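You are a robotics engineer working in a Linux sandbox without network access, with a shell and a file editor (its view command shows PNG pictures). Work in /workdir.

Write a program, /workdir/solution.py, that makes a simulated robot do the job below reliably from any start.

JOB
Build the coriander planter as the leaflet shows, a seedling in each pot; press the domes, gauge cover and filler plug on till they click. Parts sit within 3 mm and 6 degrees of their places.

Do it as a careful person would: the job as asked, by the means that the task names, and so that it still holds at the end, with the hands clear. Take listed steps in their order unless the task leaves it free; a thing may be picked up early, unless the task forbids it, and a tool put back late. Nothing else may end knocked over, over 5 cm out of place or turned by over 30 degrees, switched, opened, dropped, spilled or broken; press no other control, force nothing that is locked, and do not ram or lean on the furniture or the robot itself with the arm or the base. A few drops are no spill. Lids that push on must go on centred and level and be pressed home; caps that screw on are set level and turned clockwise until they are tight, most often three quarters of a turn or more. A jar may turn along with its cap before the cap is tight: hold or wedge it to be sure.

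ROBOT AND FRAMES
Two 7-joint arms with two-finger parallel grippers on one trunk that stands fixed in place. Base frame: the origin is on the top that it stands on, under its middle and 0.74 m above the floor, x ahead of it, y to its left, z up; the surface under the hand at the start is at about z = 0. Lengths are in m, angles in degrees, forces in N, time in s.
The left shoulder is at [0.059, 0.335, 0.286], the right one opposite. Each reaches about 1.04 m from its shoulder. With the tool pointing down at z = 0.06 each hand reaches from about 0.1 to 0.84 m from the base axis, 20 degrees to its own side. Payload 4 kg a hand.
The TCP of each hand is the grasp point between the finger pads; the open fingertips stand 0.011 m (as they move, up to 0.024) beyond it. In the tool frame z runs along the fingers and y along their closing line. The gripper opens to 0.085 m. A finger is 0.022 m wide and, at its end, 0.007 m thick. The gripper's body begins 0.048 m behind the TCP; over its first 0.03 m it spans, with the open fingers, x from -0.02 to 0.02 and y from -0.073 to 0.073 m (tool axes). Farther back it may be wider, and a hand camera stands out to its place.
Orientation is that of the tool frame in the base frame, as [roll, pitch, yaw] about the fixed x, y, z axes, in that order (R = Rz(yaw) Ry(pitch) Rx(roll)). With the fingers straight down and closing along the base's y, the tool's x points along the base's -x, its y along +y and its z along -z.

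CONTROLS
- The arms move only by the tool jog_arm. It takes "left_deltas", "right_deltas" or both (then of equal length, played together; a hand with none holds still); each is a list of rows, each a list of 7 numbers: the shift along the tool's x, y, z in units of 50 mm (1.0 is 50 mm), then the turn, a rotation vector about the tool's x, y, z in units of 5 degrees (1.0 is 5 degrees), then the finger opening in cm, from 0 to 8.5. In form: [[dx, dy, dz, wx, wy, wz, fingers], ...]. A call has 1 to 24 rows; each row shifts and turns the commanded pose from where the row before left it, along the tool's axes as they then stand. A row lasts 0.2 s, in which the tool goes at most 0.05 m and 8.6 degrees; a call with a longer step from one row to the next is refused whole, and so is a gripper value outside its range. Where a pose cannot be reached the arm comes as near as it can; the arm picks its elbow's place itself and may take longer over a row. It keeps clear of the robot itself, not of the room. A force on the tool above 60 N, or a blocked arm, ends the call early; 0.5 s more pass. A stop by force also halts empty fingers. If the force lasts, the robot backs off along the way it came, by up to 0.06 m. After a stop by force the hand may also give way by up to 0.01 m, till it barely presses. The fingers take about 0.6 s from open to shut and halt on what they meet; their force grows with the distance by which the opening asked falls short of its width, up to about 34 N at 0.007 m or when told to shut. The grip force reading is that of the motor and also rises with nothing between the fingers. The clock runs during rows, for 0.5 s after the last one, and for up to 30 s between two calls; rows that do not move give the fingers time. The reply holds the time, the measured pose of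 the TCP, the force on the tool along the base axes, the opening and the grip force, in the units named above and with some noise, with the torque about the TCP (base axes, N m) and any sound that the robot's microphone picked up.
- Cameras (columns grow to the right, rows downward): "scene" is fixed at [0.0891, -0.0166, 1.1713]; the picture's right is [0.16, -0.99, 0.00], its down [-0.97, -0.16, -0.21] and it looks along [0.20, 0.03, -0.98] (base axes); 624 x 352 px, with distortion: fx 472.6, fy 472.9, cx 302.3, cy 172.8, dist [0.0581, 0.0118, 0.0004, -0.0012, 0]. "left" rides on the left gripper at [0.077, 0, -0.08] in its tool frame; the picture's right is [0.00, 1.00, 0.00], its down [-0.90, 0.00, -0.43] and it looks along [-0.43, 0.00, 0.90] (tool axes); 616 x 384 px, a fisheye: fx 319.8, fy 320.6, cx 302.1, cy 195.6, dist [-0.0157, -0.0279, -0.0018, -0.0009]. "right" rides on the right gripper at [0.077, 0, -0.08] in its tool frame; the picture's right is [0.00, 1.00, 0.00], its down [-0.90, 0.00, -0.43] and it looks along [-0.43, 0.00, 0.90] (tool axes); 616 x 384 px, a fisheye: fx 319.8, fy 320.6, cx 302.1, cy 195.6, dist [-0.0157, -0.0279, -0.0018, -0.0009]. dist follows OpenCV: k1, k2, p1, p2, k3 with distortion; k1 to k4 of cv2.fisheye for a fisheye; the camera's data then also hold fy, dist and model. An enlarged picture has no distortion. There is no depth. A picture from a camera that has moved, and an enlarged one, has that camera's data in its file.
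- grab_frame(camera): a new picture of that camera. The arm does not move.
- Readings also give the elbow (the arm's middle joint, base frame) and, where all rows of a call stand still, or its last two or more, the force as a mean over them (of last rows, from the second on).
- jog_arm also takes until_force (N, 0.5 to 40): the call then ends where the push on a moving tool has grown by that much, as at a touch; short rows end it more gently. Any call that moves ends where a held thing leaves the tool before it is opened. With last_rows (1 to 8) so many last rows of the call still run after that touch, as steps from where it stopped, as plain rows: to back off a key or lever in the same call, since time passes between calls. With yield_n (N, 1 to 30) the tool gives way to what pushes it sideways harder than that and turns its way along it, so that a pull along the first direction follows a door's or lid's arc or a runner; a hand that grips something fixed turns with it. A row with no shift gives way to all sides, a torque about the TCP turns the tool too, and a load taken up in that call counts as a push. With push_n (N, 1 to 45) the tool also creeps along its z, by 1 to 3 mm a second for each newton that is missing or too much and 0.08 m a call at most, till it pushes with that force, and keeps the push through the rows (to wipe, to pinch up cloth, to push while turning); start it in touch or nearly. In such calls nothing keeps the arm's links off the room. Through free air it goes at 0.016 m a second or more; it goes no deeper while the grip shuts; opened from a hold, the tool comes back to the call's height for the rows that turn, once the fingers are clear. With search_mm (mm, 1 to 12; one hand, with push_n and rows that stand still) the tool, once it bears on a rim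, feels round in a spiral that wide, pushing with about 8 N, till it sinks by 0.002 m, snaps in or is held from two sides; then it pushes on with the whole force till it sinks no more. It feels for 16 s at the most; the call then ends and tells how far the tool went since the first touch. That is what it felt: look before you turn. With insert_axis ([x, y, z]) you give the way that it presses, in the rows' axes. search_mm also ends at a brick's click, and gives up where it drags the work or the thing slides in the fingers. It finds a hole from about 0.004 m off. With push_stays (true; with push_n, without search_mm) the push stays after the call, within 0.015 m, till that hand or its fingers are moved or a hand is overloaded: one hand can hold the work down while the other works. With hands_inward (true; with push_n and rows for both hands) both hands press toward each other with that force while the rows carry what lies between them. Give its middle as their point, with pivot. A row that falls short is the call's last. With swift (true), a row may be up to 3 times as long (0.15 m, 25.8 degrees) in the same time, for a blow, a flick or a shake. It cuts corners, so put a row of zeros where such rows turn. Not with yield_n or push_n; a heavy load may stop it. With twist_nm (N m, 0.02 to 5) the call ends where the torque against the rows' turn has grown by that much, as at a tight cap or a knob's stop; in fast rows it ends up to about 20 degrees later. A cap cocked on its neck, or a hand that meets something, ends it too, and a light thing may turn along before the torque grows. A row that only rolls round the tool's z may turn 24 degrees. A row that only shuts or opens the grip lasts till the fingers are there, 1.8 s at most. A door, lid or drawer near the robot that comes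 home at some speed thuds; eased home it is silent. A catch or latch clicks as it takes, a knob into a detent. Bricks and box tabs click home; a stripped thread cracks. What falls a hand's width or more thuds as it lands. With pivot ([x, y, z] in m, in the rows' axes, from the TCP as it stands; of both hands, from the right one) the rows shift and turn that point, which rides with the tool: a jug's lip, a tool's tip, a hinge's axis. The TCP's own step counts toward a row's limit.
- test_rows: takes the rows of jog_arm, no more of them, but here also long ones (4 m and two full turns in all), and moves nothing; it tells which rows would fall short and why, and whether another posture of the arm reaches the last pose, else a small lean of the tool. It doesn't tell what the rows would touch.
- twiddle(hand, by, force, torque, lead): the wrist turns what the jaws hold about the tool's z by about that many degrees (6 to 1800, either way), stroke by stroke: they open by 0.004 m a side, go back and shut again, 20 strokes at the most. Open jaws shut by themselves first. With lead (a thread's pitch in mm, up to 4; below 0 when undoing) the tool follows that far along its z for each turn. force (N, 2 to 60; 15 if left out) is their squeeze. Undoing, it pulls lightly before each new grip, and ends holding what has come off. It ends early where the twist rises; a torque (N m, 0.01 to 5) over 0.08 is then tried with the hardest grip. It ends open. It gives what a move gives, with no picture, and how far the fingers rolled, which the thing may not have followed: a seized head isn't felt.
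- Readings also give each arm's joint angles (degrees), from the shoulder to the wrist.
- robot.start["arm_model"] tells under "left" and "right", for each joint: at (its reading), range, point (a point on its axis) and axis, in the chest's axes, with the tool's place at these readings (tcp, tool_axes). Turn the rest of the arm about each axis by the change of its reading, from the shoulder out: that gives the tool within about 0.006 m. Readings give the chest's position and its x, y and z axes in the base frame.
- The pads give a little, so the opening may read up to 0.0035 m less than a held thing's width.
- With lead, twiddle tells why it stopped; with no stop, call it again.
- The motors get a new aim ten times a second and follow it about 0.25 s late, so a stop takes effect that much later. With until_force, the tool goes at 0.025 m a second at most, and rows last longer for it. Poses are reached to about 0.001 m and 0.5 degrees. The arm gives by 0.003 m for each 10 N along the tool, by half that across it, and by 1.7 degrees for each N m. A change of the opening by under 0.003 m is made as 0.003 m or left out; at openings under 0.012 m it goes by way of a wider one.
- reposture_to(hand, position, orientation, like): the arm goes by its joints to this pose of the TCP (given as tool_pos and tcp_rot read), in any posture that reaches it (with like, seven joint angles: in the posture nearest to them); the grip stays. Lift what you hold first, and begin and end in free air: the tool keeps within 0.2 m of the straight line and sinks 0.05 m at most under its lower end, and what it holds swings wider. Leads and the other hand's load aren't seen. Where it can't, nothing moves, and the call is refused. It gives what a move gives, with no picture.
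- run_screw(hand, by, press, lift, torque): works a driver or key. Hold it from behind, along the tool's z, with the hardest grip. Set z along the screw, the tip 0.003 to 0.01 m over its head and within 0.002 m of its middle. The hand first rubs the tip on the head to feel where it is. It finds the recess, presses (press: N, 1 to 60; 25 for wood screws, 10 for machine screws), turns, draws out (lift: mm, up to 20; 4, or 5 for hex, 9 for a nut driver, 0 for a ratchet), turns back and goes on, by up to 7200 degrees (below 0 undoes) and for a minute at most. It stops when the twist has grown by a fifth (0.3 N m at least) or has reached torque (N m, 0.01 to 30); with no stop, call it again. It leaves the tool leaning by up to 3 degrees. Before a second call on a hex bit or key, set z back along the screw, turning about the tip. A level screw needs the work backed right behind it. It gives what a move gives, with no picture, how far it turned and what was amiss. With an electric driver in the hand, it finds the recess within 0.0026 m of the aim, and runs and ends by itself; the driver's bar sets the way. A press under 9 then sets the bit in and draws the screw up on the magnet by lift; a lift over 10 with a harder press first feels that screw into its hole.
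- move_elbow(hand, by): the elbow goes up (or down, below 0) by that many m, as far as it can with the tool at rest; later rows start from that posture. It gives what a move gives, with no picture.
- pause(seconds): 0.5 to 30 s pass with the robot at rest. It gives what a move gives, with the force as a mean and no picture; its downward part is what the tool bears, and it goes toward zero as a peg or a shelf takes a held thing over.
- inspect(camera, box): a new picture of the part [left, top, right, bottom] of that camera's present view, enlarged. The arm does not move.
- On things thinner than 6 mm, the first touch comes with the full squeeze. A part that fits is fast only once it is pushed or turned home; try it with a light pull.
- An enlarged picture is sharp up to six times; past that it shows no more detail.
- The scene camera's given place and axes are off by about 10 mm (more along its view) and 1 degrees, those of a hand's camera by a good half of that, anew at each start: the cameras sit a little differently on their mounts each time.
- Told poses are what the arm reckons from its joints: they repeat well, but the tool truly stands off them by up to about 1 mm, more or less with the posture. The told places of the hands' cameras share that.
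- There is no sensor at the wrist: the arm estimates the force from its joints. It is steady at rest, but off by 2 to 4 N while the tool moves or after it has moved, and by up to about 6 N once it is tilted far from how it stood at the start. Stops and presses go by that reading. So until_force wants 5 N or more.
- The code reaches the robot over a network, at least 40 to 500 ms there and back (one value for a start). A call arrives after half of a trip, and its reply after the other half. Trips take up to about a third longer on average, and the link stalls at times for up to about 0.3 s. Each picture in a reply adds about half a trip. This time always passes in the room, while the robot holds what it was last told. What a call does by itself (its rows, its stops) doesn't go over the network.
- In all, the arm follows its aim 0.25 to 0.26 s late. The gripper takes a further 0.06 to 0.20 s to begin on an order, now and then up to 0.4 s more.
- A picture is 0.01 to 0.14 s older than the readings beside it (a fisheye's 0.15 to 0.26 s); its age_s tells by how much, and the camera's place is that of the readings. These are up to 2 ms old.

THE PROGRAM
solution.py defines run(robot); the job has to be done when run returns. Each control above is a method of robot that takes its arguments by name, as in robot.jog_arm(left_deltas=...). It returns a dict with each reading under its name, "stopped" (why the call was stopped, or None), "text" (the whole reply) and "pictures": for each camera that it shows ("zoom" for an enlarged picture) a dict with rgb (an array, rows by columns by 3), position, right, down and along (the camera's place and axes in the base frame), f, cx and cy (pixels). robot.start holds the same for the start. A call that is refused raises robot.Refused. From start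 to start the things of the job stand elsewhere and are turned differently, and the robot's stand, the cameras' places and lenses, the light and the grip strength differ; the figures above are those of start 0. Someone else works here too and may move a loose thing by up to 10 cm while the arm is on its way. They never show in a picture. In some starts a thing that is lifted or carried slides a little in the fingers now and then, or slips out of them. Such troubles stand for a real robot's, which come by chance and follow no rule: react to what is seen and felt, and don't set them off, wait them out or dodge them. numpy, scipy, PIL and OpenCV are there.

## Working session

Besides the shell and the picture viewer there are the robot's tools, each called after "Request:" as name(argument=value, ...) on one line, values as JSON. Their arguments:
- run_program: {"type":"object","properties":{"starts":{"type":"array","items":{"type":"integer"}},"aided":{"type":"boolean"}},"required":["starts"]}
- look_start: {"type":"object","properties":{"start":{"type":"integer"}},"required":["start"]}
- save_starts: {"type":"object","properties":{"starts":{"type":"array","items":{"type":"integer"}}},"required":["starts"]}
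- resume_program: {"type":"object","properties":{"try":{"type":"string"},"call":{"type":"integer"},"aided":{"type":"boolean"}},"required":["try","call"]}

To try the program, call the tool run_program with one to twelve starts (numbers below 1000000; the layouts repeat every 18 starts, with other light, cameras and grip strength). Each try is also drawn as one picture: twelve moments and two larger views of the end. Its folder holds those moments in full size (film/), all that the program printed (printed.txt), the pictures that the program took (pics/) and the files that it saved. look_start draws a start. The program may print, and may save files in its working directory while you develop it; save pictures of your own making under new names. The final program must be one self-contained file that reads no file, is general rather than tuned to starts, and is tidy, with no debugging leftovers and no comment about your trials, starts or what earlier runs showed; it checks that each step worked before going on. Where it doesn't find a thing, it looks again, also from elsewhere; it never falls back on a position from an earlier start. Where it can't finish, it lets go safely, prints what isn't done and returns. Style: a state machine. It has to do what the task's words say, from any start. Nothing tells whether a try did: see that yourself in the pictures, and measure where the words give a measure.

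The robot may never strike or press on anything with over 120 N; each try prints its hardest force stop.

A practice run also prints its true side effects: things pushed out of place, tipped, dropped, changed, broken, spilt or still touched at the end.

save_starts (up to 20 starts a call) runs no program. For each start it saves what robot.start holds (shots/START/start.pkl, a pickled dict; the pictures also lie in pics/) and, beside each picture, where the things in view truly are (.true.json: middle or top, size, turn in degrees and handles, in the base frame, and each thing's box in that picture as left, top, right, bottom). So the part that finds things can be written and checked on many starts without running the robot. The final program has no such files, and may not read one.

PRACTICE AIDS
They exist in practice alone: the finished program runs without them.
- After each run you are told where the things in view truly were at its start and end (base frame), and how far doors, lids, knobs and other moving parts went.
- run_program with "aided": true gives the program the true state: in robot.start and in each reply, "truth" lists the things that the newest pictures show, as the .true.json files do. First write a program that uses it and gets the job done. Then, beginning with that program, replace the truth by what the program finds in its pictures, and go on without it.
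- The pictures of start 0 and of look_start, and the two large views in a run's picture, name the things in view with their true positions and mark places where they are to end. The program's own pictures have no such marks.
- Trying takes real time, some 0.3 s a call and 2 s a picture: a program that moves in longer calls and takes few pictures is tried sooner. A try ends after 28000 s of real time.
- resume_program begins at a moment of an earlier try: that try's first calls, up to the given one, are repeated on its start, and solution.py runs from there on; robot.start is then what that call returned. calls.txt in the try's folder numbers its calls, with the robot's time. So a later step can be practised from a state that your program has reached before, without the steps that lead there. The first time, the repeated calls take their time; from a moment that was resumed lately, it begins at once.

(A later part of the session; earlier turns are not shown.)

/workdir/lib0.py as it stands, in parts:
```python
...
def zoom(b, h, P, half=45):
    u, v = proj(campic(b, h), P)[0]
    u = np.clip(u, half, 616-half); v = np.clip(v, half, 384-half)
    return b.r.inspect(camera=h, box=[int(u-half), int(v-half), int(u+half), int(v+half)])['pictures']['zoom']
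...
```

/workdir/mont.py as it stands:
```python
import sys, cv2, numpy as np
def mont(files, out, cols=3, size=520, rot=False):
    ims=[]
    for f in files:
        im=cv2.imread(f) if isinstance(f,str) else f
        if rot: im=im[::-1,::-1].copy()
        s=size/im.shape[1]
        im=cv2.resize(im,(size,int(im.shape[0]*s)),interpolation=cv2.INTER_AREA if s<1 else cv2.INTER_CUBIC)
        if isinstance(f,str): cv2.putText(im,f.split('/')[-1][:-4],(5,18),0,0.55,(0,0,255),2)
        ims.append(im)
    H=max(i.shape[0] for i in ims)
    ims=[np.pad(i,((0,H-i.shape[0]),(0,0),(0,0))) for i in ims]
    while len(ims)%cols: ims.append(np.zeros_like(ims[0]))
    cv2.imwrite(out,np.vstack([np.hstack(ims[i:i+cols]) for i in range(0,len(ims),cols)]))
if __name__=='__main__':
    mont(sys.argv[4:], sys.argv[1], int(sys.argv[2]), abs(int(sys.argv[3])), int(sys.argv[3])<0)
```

```bash
cd /workdir; cat runs/005_start5/printed.txt | cut -c1-700
```

```text
right go [ 0.4  -0.4   0.35] err [-0.1 -0.4 -0.3] 0.37 None [55.2, 10.5, 80.5, 95.3, -10.7, 82.8, -153.6] F [0.8, 0.4, 0.2] gap 0.0853 []
left go [0.3887 0.015  0.2833] err [-0.   0.  -0.3] 0.0 None [25.6, 23.8, -27.1, 83.7, 11.0, 75.1, 126.5] F [0.2, 1.1, 0.4] gap 0.0853 []
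left go [0.4251 0.029  0.2848] err [-0.1  0.2  0.3] 0.16 None [23.4, 22.7, -14.2, 83.8, -4.3, 71.5, 74.8] F [-0.9, 0.5, 1.1] gap 0.0853 []
left go [ 0.3792 -0.0972  0.2568] err [ 0.  -0.3 -0.3] 0.14 None [59.0, 43.3, -6.0, 55.1, 18.3, 95.7, 45.8] F [-0.8, 1.2, 1.0] gap 0.0853 []
left go [0.2804 0.015  0.2455] err [ 0.1  0.5 -0.1] 0.34 None [55.3, 10.1, -21.6, 114.5, 35.1, 54.9, 83.4] F [-0.3, -0.5, -0.3] gap 0.0853 []
left go [0.3792 0.1272 0.2568] err [-0.2 -0.  -0.6] 0.26 None [-26.9, 68.5, -123.3, 115.0, 64.8, 90.2, 151.3] F [-0.8, 0.5, 1.1] gap 0.0853 []
left go [0.4251 0.001  0.2848] err [ 0.2 -0.3  0.1] 0.14 None [14.4, 58.2, -90.1, 64.5, 58.6, 112.9, 166.9] F [-1.7, 0.9, -0.4] gap 0.0853 []
left go [0.503  0.015  0.2719] err [-0.4  0.2 -0.2] 0.23 None [16.6, 61.4, -60.0, 31.6, 31.4, 117.2, 129.7] F [-1.0, 0.5, 0.2] gap 0.0853 []
left go [ 0.4307 -0.0963  0.2605] err [32.1 50.4  6.1] 13.45 None [43.3, 56.1, 4.5, 27.4, -4.5, 117.6, 139.6] F [-0.9, 0.8, 0.3] gap 0.0853 []
left go [0.4307 0.1263 0.2605] err [ 17.1  45.7 -36.8] 13.21 None [-30.0, 35.9, -41.3, 97.2, -17.3, 64.7, 175.2] F [-0.5, 0.6, -1.2] gap 0.0853 []
left go [ 0.5424 -0.09    0.3381] err [38.8 70.7 -8.9] 13.52 None [21.8, 29.0, -26.5, 72.9, 26.1, 58.4, 121.5] F [0.0, 1.7, 0.6] gap 0.0853 []
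left rep [0.4  0.35 0.35] err [ 0.1  0.1 -0.3] 0.22 None [113.9, -39.5, 70.4, 96.0, 37.3, 97.4, 137.1] dt 5.3
time_s: 36.1
left_tool_pos: [0.4001, 0.3501, 0.3497]
left_tcp_rot: [-180.0, 0.2, 179.9]
left_contact_force: [-0.7, 0.7, 1.7]
left_torque: [-0.11, 0.03, 0.27]
left_finger_gap: 0.0853
left_gripper_force: 0.0
left_joint angles: [113.9, -39.5, 70.4, 96.0, 37.3, 97.4, 137.1]
left_elbow: [0.1749, 0.5659, 0.614]
right_tool_pos: [0.4001, -0.4002, 0.3498]
right_tcp_rot: [180.0, 0.0, 180.0]
right_contact_force: [0.6, 0.3, 0.5]
right_torque: [-0.01, 0.0, -0.14]
right_finger_gap: 0.0853
right_gripper_force: 0.1
right_joint angles: [54.8, 10.8, 80.3, 95.1, -10.8, 83.2, -153.4]
right_elbow: [0.1178, -0.266, 0.698]
chest position: [0.0002, 0.0002, 0.2859]
chest axes: [[1.0, 0.0, 0.0], [0.0, 1.0, 0.0], [0.0, 0.0, 1.0]]
{'stopped': None, 'text': "left hand would fall short: row 1 (row 1: the arm would meet the robot's body; short by 0.2 m and 0.0 degrees; no clear posture reaches the last pose from here)", 'left hand would fall short': "row 1 (row 1: the arm would meet the robot's body; short by 0.2 m and 0.0 degrees; no clear posture reaches the last pose from here)", 'pictures': {}}
{'stopped': None, 'text': 'every row is in reach', 'every row is in reach': '', 'pictures': {}}
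{'stopped': None, 'text': 'left hand would fall short: row 1 (row 1: joint 6, 7 at its end (1 is at the shoulder); short by 0.001 m and 239.0 degrees; another posture of the arm reaches the last pose)', 'left hand would fall short': 'row 1 (row 1: joint 6, 7 at its end (1 is at the shoulder); short by 0.001 m and 239.0 degrees; another posture of the arm reaches the last pose)', 'pictures': {}}
{'stopped': None, 'text': "left hand would fall short: row 2 (row 2: the arm would meet the robot's body; short by 0.139 m and 0.0 degrees; no clear posture reaches the last pose from here; it does with the tool turned by [-15.0, 0.0, 0.0] degrees about the base axes)", 'left hand would fall short': "row 2 (row 2: the arm would meet the robot's body; short by 0.139 m and 0.0 degrees; no clear posture reaches the last pose from here; it does with the tool turned by [-15.0, 0.0, 0.0] degrees about the base axes)", 'pictures': {}}
right rep [0.3887 0.015  0.2833] err [-0.3  0.2 -0.3] 0.1 None [87.3, 59.8, 108.0, 81.7, -60.7, 109.7, -175.4] dt 3.7
right rep [0.4251 0.029  0.2848] err [ 0.2  0.1 -0.1] 0.1 None [71.1, 42.6, 54.6, 61.7, -26.4, 97.2, -134.7] dt 3.6
right rep [ 0.3792 -0.0972  0.2568] err [ 0.1  0.  -0.3] 0.22 None [42.0, 5.3, 18.8, 115.0, -22.2, 48.1, -120.2] dt 3.6
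right rep [0.2804 0.015  0.2455] err [0.4 0.1 0.1] 0.3 None [45.0, 16.6, -38.1, 109.2, -139.0, -60.8, -103.0] dt 7.1
right rep [0.3792 0.1272 0.2568] err [-0.6  0.2  0.3] 0.36 None [55.5, 49.4, -21.4, 45.5, -151.3, -102.7, -139.6] dt 3.9
right rep [0.4251 0.001  0.2848] err [ 0.4 -0.7  0.2] 0.13 None [-2.3, 46.5, -81.1, 79.4, -140.1, -82.9, -143.5] dt 3.6
right rep [0.503  0.015  0.2719] err [-0.9 -0.9  0.1] 0.5 None [26.5, 58.7, -22.9, 24.7, 3.3, 117.4, 138.9] dt 15.3
right rep [ 0.4307 -0.0963  0.2605] err [-0.4 -0.1  0. ] 0.22 None [-28.8, 40.4, -73.0, 94.4, 14.1, 63.7, 136.2] dt 4.1
refused it found no way there; nothing moved
```

```bash
cd /workdir; cat > off.py <<'EOF'
import json, glob, cv2, numpy as np
from scipy.spatial.transform import Rotation as Rot
from scipy.optimize import least_squares
def load(f):
    d = json.load(open(f[:-4]+'.json')); d['rgb'] = cv2.imread(f)[:,:,::-1].copy()
    for k in ('position','right','down','along'): d[k] = np.array(d[k])
    d['file'] = f
    return d
def frame(p, c=None):
    R = np.stack([p['right'], p['down'], p['along']], 1); u,_,vt = np.linalg.svd(R); R = u@vt; t = p['position']
    if c is not None: t = t + R@c[:3]; R = R@Rot.from_rotvec(c[3:]).as_matrix()
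    return R, t
def project(p, P, c=None):
    R, t = frame(p, c); Q = (np.atleast_2d(P)-t)@R
    if p.get('model') == 'fisheye':
        r = np.hypot(Q[:,0], Q[:,1]); th = np.arctan2(r, Q[:,2]); k = p['dist']
        d = th*(1+k[0]*th**2+k[1]*th**4+k[2]*th**6+k[3]*th**8)/np.maximum(r,1e-9)
    else: d = 1/Q[:,2]
    return np.stack([p['cx']+p['f']*Q[:,0]*d, p['cy']+p.get('fy',p['f'])*Q[:,1]*d], 1)
def rays(p, uv, c=None):
    R, t = frame(p, c); uv = np.atleast_2d(uv).astype(float)
    x = (uv[:,0]-p['cx'])/p['f']; y = (uv[:,1]-p['cy'])/p.get('fy',p['f'])
    if p.get('model') == 'fisheye':
        rd = np.hypot(x,y); th = rd.copy(); k = p['dist']
        for _ in range(10): th = rd/(1+k[0]*th**2+k[1]*th**4+k[2]*th**6+k[3]*th**8)
        s = np.sin(th)/np.maximum(rd,1e-9); D = np.stack([x*s,y*s,np.cos(th)],1)
    else: D = np.stack([x,y,np.ones_like(x)],1); D /= np.linalg.norm(D,axis=1)[:,None]
    return t, D@R.T
def onz(p, uv, z, c=None):
    t, D = rays(p, uv, c); return t + D*((z-t[2])/D[:,2])[:,None]
def tri(obs, c=None):
    A = np.zeros((3,3)); b = np.zeros(3)
    for p, uv in obs:
        t, D = rays(p, uv, c); M = np.eye(3)-np.outer(D[0],D[0]); A += M; b += M@t
    return np.linalg.solve(A,b)
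EOF
Z=$(ls runs/005_start5/pics/*zoom.png); python3 mont.py tmp/a.png 5 380 $Z; cat runs/005_start5/pics/00[3-4]*.json
```

```text
{"position": [0.3116, 0.0146, 0.3624], "right": [-0.0018, 1.0, 0.0005], "down": [0.9027, 0.0013, 0.4302], "along": [0.4302, 0.0012, -0.9027], "f": 319.8, "cx": 302.1, "cy": 195.6, "fy": 320.6, "dist": [-0.0157, -0.0279, -0.0018, -0.0009], "model": "fisheye", "age_s": 0.224}{"position": [0.3115, 0.0146, 0.3624], "right": [-0.0016, 1.0, 0.0005], "down": [0.9027, 0.0011, 0.4303], "along": [0.4303, 0.0011, -0.9027], "f": 560.9, "cx": 308.1, "cy": 419.5, "age_s": 0.24}
```

View /workdir/tmp/a.png

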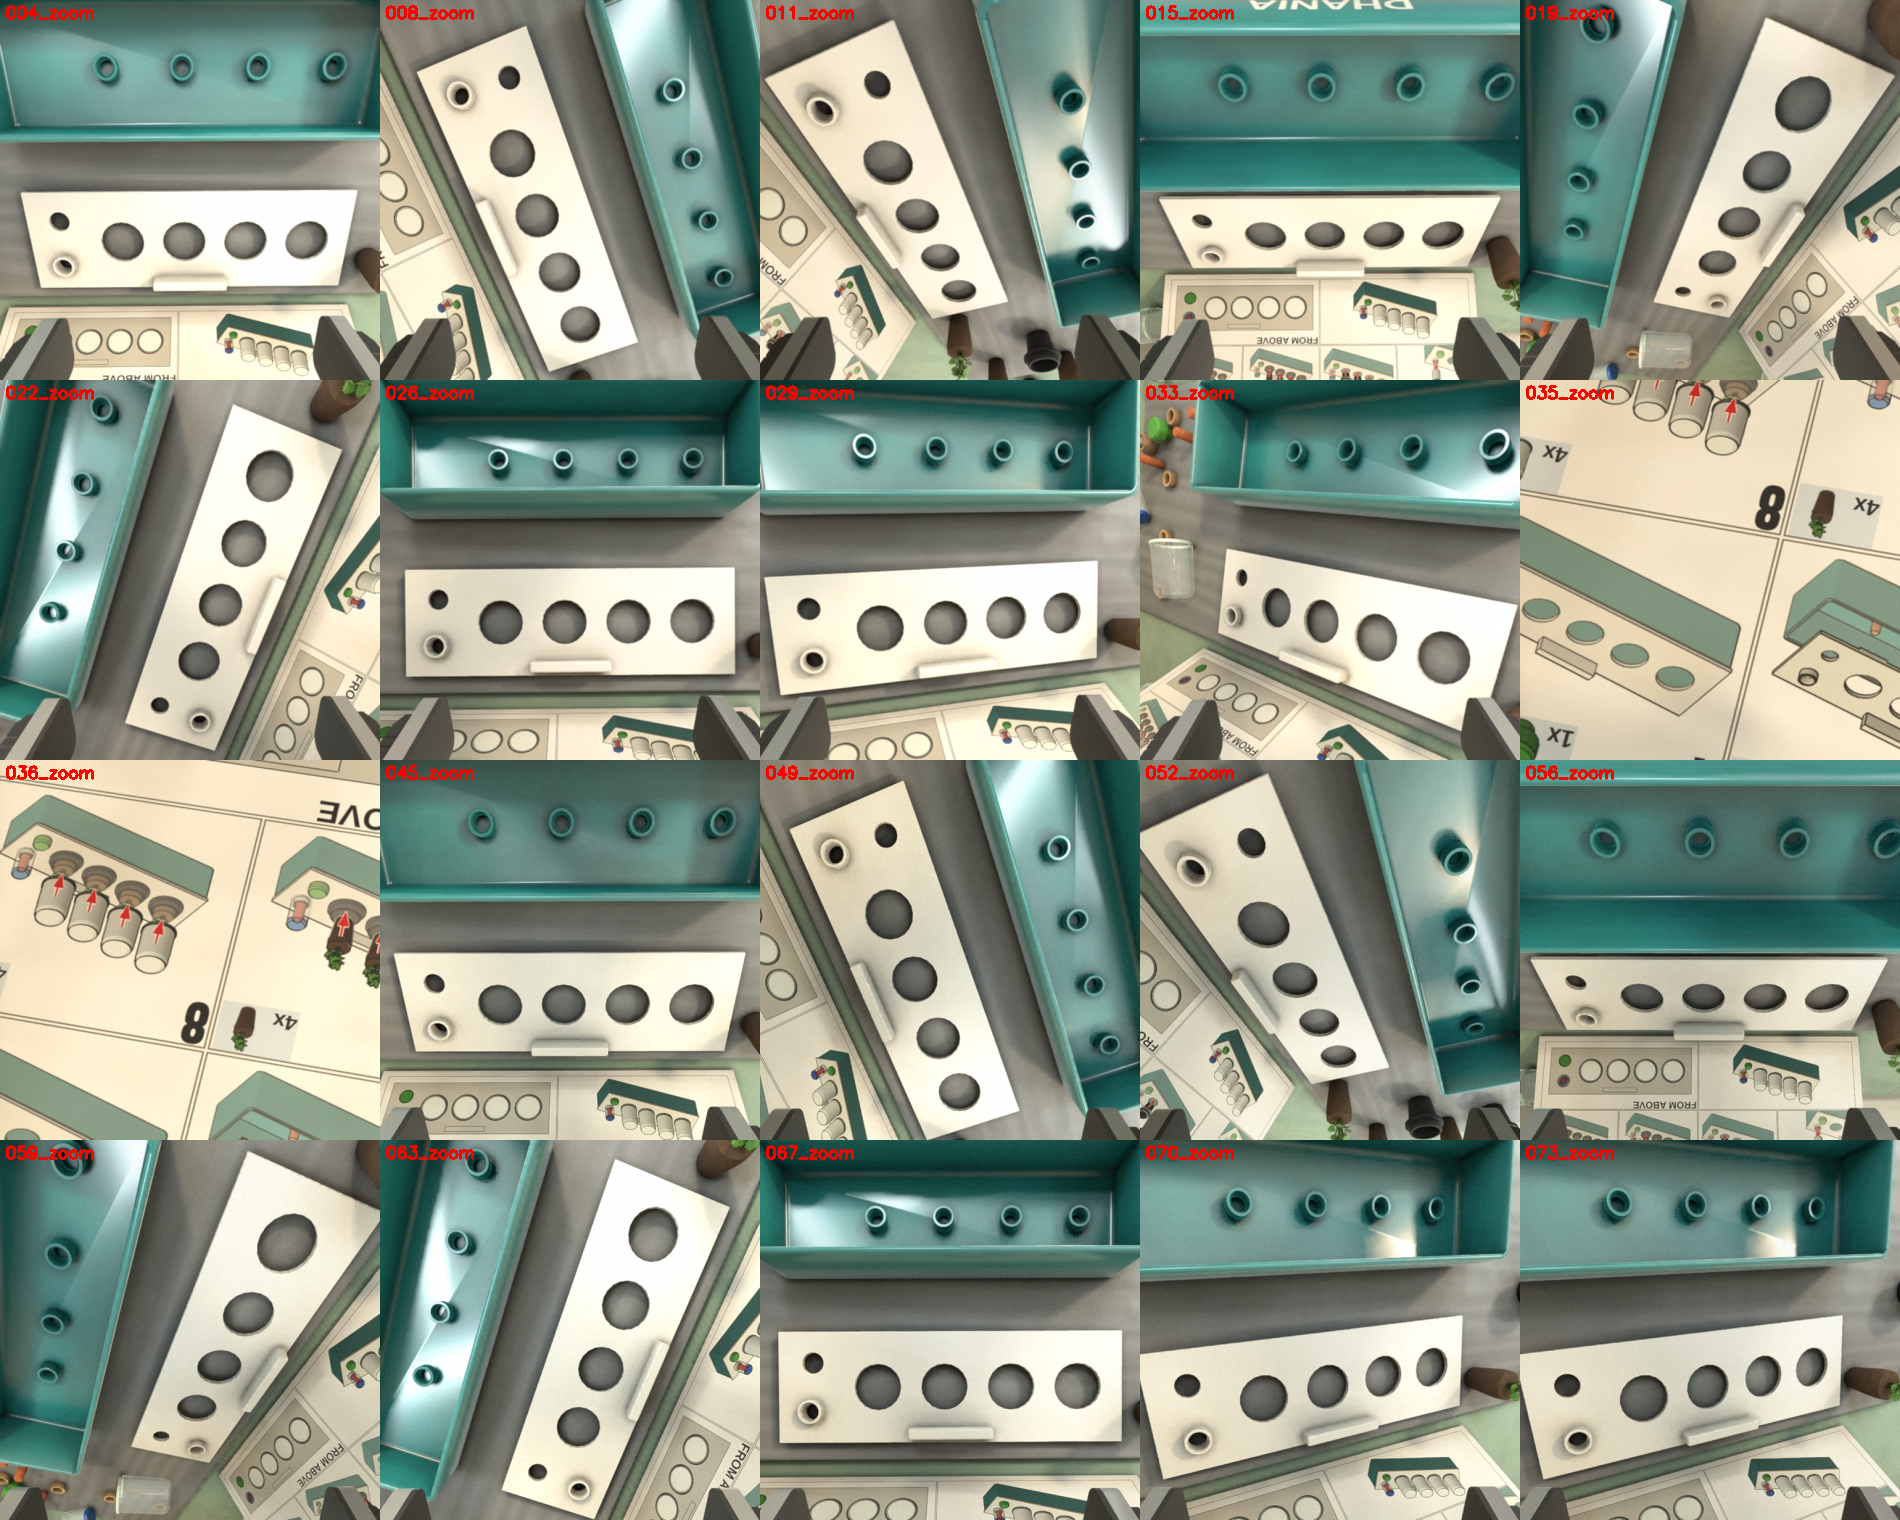

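```bash
cd /workdir; cat >> off.py <<'EOF'

def edges(p, uv, n, w, pol=0, img=None):
    """strongest edge along normals"""
    img = p['rgb'].astype(np.float32) if img is None else img
    s = np.arange(-w-1, w+1.01, 0.5)
    t = np.stack([-n[:,1], n[:,0]], 1); V = 0
    for o in (-1.5, 0, 1.5):
        X = uv[:,None,:] + s[None,:,None]*n[:,None,:] + o*t[:,None,:]
        V = V + cv2.remap(img, X[...,0].astype(np.float32), X[...,1].astype(np.float32), cv2.INTER_LINEAR, borderMode=cv2.BORDER_REPLICATE)/3
    G = (V[:,4:]-V[:,:-4])/2; s = s[2:-2]
    if G.ndim == 3: G = np.linalg.norm(G,axis=2) if np.all(pol==0) else G.sum(2)*np.reshape(pol,(-1,1))
    else: G = np.abs(G) if np.all(pol==0) else G*np.reshape(pol,(-1,1))
    i = np.clip(G.argmax(1), 1, len(s)-2); k = np.arange(len(i))
    a,b,c = G[k,i-1],G[k,i],G[k,i+1]
    d = np.clip(0.5*(a-c)/np.minimum(a-2*b+c,-1e-6),-1,1)
    H,W = img.shape[:2]
    ok = (uv[:,0]>w)&(uv[:,1]>w)&(uv[:,0]<W-w)&(uv[:,1]<H-w)
    return s[i]+0.5*d, b*ok
def fit(model, x0, ws=(15,8,4,2.5,2.5), thr=4, verbose=True):
    """model(x) -> list of (pic, calib, P, P2, pol): P2 is a little along the tangent"""
    x = np.array(x0, float)
    for w in ws:
        T = []
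        for p,c,P,P2,pol in model(x):
            uv = project(p,P,c); t = project(p,P2,c)-uv; t /= np.linalg.norm(t,axis=1)[:,None]+1e-12
            n = np.stack([t[:,1],-t[:,0]],1)
            d,g = edges(p,uv,n,w,pol)
            T.append((uv+d[:,None]*n, n, g>thr))
        def res(x): return np.concatenate([((project(p,P,c)-q)*n).sum(1)[ok] for (p,c,P,_,_),(q,n,ok) in zip(model(x),T)])
        r = least_squares(res, x, loss='cauchy', f_scale=max(0.4,w/6), x_scale='jac', max_nfev=12); x = r.x
        if verbose: print(w, len(r.fun), np.median(np.abs(r.fun)))
    return x
def circ(c, r, n=40, a0=0, a1=360):
    a = np.radians(np.linspace(a0,a1,n,endpoint=False)); e = lambda a: np.array(c)+r*np.stack([np.cos(a),np.sin(a),0*a],1)
    return e(a), e(a+0.01)
def seg(a,b,n=20):
    a,b = np.array(a,float),np.array(b,float); t = np.linspace(0.06,0.94,n)[:,None]
    return a+t*(b-a), a+(t+0.001)*(b-a)
def draw(p, c, P, im=None, col=(0,0,255), s=1):
    if im is None: im = cv2.resize(p['rgb'][:,:,::-1].copy(),None,fx=s,fy=s,interpolation=cv2.INTER_CUBIC)
    for u,v in (project(p,P,c)+0.5)*s-0.5:
        if abs(u)<5000 and abs(v)<5000: cv2.circle(im,(int(round(u*8)),int(round(v*8))),7,col,-1,cv2.LINE_AA,3)
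    return im
EOF
cat > cal1.py <<'EOF'
from off import *
import pickle
from mont import mont
fs = sorted(glob.glob('runs/005_start5/pics/*zoom.png'))
L = [load(f) for f in fs[:9]]; Rr = [load(f) for f in fs[11:19]]
def deck(g, cam):
    z, l, w, u0, du, r = g
    parts = [seg((-l,-w,z),(l,-w,z),30), seg((l,-w,z),(l,w,z),12), seg((l,w,z),(0.06,w,z),10), seg((-0.06,w,z),(-l,w,z),10), seg((-l,w,z),(-l,-w,z),12)]
    parts += [circ((u0+du*i,0,z), r, 24) for i in range(4)]
    P = np.vstack([a for a,b in parts]); P2 = np.vstack([b for a,b in parts])
    return P, P2
def mk(pics):
    vis = {}
    def model(x):
        out = []
        R = Rot.from_euler('z', x[8]).as_matrix(); t = np.array([x[6],x[7],0])
        P,P2 = deck(x[9:15], None)
        P, P2 = P@R.T+t, P2@R.T+t
        for i,p in enumerate(pics):
            if i not in vis:
                T = P2-P; n = np.stack([T[:,1],-T[:,0],0*T[:,0]],1); n[74:] *= -1
                vis[i] = ((p['position']-P)*n).sum(1) < 0
            out.append((p, x[:6], P[vis[i]], P2[vis[i]], 0))
        return out
    return model
res = {}
for nm, pics in (('left',L),('right',Rr)):
    m = mk(pics)
    x = fit(m, [0,0,0,0,0,0,0.455,0.015,-np.pi/2,0.020,0.17,0.055,-0.125,0.065,0.0225], ws=(25,15,8,4,2.5,2.5))
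    print(np.round(x[:3]*1000,2), np.round(np.degrees(x[3:6]),3), np.round(x[6:8],4), np.degrees(x[8]), np.round(x[9:],4))
    res[nm] = x[:6]
    mont([draw(p,c,P) for p,c,P,_,_ in m(x)], f'tmp/cal_{nm}.png', 3, 616)
pickle.dump(res, open('cal5.pkl','wb'))
EOF
time python3 cal1.py
```

```text
25 827 0.16899470096429905
15 843 0.15448706878264096
8 846 0.15006235695187603
4 847 0.15078937999123934
2.5 847 0.14308087104077105
2.5 847 0.1449121111357353
[ -1.62   5.93 -22.42] [0.179 0.302 0.438] [0.4566 0.0152] -89.94815924199155 [ 0.0247  0.1779  0.0577 -0.1319  0.069   0.0237]
25 732 6.94537440867975
15 742 6.981882484089624
8 614 0.37027440314330384
4 743 0.13502263825751923
2.5 743 0.11390978914605268
2.5 743 0.1088618912880949
[ 1.76 -8.63 42.54] [-0.101 -0.085  0.02 ] [0.4513 0.0163] -89.78890832636674 [ 0.0235  0.1537  0.0498 -0.1138  0.0596  0.0205]
real	0m1.757s
user	0m2.359s
sys	0m0.187s
```

```bash
cd /workdir; sed -i 's/z, l, w, u0, du, r = g/z, w, u0, du, r = g; l = 0.17/; s/x\[9:15\]/x[9:14]/; s/0.020,0.17,0.055,-0.125,0.065,0.0225/0.022,0.055,-0.126,0.066,0.0227/' cal1.py; python3 cal1.py
```

```text
25 826 0.17287525312295657
15 843 0.16438509635464404
8 846 0.16501086330322975
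4 847 0.15685314064535966
2.5 847 0.15081938154499686
2.5 847 0.1502836185018169
[-1.5   3.49 -5.55] [0.191 0.286 0.46 ] [0.455  0.0152] -89.9756347812554 [ 0.0244  0.0551 -0.126   0.066   0.0226]
25 731 0.19283343463245245
15 730 0.15229887271854975
8 738 0.14902504273001874
4 742 0.1346442598412601
2.5 743 0.11946645092015322
2.5 744 0.12082877292286628
[ 2.03 -4.17  9.2 ] [-0.101 -0.097  0.039] [0.4546 0.0163] -89.81049922262787 [ 0.0239  0.0551 -0.1258  0.066   0.0226]
```

```bash
cd /workdir; cat > room.py <<'EOF'
from off import *
import pickle
from mont import mont
ims=[]
for s in (0,1,5,12,13,15,3,9):
    p=pickle.load(open(f'shots/{s}/start.pkl','rb'))['pictures']['scene']
    xs=np.arange(0.85,-0.25,-0.002); ys=np.arange(0.85,-0.95,-0.002)
    X,Y=np.meshgrid(xs,ys,indexing='ij'); P=np.stack([X.ravel(),Y.ravel(),0*X.ravel()],1)
    R,t=frame(p); K=np.array([[p['f'],0,p['cx']],[0,p['fy'],p['cy']],[0,0,1]])
    uv=cv2.projectPoints((P-t)@R,np.zeros(3),np.zeros(3),K,p['dist'])[0].reshape(len(xs),len(ys),2).astype(np.float32)
    im=cv2.remap(p['rgb'][:,:,::-1].copy(),uv[...,0],uv[...,1],cv2.INTER_LINEAR)
    for x in np.arange(-0.2,0.85,0.1):
        v=int((0.85-x)/0.002); cv2.line(im,(0,v),(900,v),(255,255,0) if abs(x)<0.01 else (90,90,90),1); cv2.putText(im,f'{x:.1f}',(0,v),0,0.45,(0,0,255),1)
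    for y in np.arange(-0.9,0.85,0.1):
        u=int((0.85-y)/0.002); cv2.line(im,(u,0),(u,550),(255,255,0) if abs(y)<0.01 else (90,90,90),1); cv2.putText(im,f'{y:.1f}',(u,12),0,0.45,(0,0,255),1)
    cv2.putText(im,str(s),(40,50),0,1,(0,0,255),2)
    ims.append(im)
mont(ims,'tmp/a.png',2,900)
EOF
python3 room.py
cat > kin0.py <<'EOF'
import pickle, numpy as np, re
from scipy.spatial.transform import Rotation as Rot
d=pickle.load(open('shots/5/start.pkl','rb'))
def fk(h,q):
    m=d['arm_model'][h]; R=np.eye(3); t=np.array(d['chest position']); A=[];Pn=[]
    for i in range(7):
        a=np.array(m['axis'][i]); a/=np.linalg.norm(a); p=np.array(m['point'][i])
        A.append(R@a); Pn.append(R@p+t)
        Ri=Rot.from_rotvec(a*np.radians(q[i]-m['at'][i])).as_matrix()
        t=t+R@(p-Ri@p); R=R@Ri
    return R@np.array(m['tcp'])+t, R@np.array(m['tool_axes']).T, np.array(A), np.array(Pn)
if __name__=='__main__':
    np.set_printoptions(precision=4,suppress=True)
    for h in ('left','right'):
        p,R,A,P=fk(h,np.zeros(7)); print(h,p,'\n',R,'\n',np.hstack([A,P]))
    prev={}
    for l in open('runs/005_start5/printed.txt'):
        m=re.match(r'(\w+) (go|rep) \[(.*?)\] err \[(.*?)\] \S+ \S+ \[(.*?)\]',l)
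        if not m: continue
        h=m[1]; p=np.array(m[3].split(),float)+np.array(m[4].split(),float)/1000; q=np.array(m[5].split(','),float)
        p1,R1,_,_=fk(h,q); print(h,np.round((p1-p)*1000,1),end=' ')
        if m[2]=='go':
            qq=prev.get(h,np.array(d[h+'_joint angles'])).copy(); p0,R0,_,_=fk(h,qq); w=Rot.from_matrix(R0.T@R1).as_rotvec()
            for s in np.linspace(0,1,100):
                a,B,A,P=fk(h,qq); J=np.vstack([np.cross(A,a-P).T,A.T])
                e=np.r_[p0+s*(p1-p0)-a, Rot.from_matrix(R0@Rot.from_rotvec(w*s).as_matrix()@B.T).as_rotvec()]
                qq+=np.degrees(np.linalg.pinv(J)@e)
            print(q,np.round(qq-q,1),end='')
        print(); prev[h]=q
EOF
python3 kin0.py
```

```text
left [0.0602 0.3288 1.3306] 
 [[-1.     -0.0001 -0.0001]
 [ 0.0001 -1.      0.0001]
 [-0.0001  0.0001  1.    ]] 
 [[ 0.      0.     -1.      0.0602  0.3302  0.1576]
 [ 0.0001  1.      0.      0.0602  0.3356  0.2859]
 [-0.0001 -0.      1.      0.0602  0.3419  0.4963]
 [ 0.0001  1.     -0.      0.0601  0.3356  0.7067]
 [-0.0001 -0.      1.      0.0601  0.3292  0.9151]
 [ 0.0002  1.     -0.      0.0601  0.329   1.0211]
 [-0.0001  0.0001  1.      0.0601  0.3288  1.1885]]
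right [ 0.0602 -0.3284  1.3305] 
 [[-1.      0.0001  0.0001]
 [-0.0001 -1.     -0.    ]
 [ 0.0001 -0.      1.    ]] 
 [[ 0.      0.      1.      0.0602 -0.3298  0.1576]
 [ 0.0001  1.      0.      0.0602 -0.3352  0.2859]
 [-0.0001  0.     -1.      0.0602 -0.3416  0.4963]
 [ 0.0001  1.     -0.      0.0602 -0.3352  0.7066]
 [-0.     -0.     -1.      0.0602 -0.3288  0.9151]
 [ 0.      1.     -0.0001  0.0601 -0.3286  1.021 ]
 [-0.0001  0.     -1.      0.0602 -0.3285  1.1885]]
right [0.5 0.3 0.2] [  55.2   10.5   80.5   95.3  -10.7   82.8 -153.6] [ 0.2  0.2  0.4  0.  -0.2  0.   0.2]
left [ 0.5 -0.1  0.1] [ 25.6  23.8 -27.1  83.7  11.   75.1 126.5] [ 0.6 -0.2  1.   0.  -0.4 -0.1  0.4]
left [ 0.3  0.6 -0.2] [ 23.4  22.7 -14.2  83.8  -4.3  71.5  74.8] [ 0.6 -0.1  1.   0.  -0.4  0.   0.4]
left [-0.  -0.2  0.4] [59.  43.3 -6.  55.1 18.3 95.7 45.8] [-0.4  0.1 -1.1 -0.   0.6  0.1 -0.4]
left [-0.1 -0.2  0.4] [ 55.3  10.1 -21.6 114.5  35.1  54.9  83.4] [ 0.9 -0.1  1.1  0.  -0.2 -0.1  0.2]
left [ 0.5 -0.1  0.3] [ -26.9   68.5 -123.3  115.    64.8   90.2  151.3] [ 48.  -64.5 124.9   1.4 -86.  -41.7  91.8]
left [0.2 0.5 0.5] [ 14.4  58.2 -90.1  64.5  58.6 112.9 166.9] [ 0.4  3.1 -5.9  0.   4.4  3.6 -2.4]
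left [0.4 0.5 0.4] [ 16.6  61.4 -60.   31.6  31.4 117.2 129.7] [ -1.3   4.2 -19.   -0.2  15.4   3.5  -5.4]
left [ 0.1 -0.   0.4] [ 43.3  56.1   4.5  27.4  -4.5 117.6 139.6] [-10.1   5.6 -57.6  -1.4  44.2   3.9 -15. ]
left [-0.1 -0.3 -0.1] [-30.   35.9 -41.3  97.2 -17.3  64.7 175.2] [ 24.4  -6.6  38.2   1.  -18.8   8.8  18.3]
left [ 0.   0.6 -0.8] [ 21.8  29.  -26.5  72.9  26.1  58.4 121.5] [ 3.3 -0.9  5.8  0.2 -3.9 -0.9  2.5]
left [0.4 0.4 0.4] 
right [-0.2  0.3  0.5] 
right [0.1 0.3 0.2] 
right [-0.1  0.5  0.3] 
right [-0.4  0.4 -0.3] 
right [0.2 0.5 0. ] 
right [-0.3  0.5 -0.1] 
right [0.3 0.1 0.6] 
right [-0.1  0.2 -0.1] 
```

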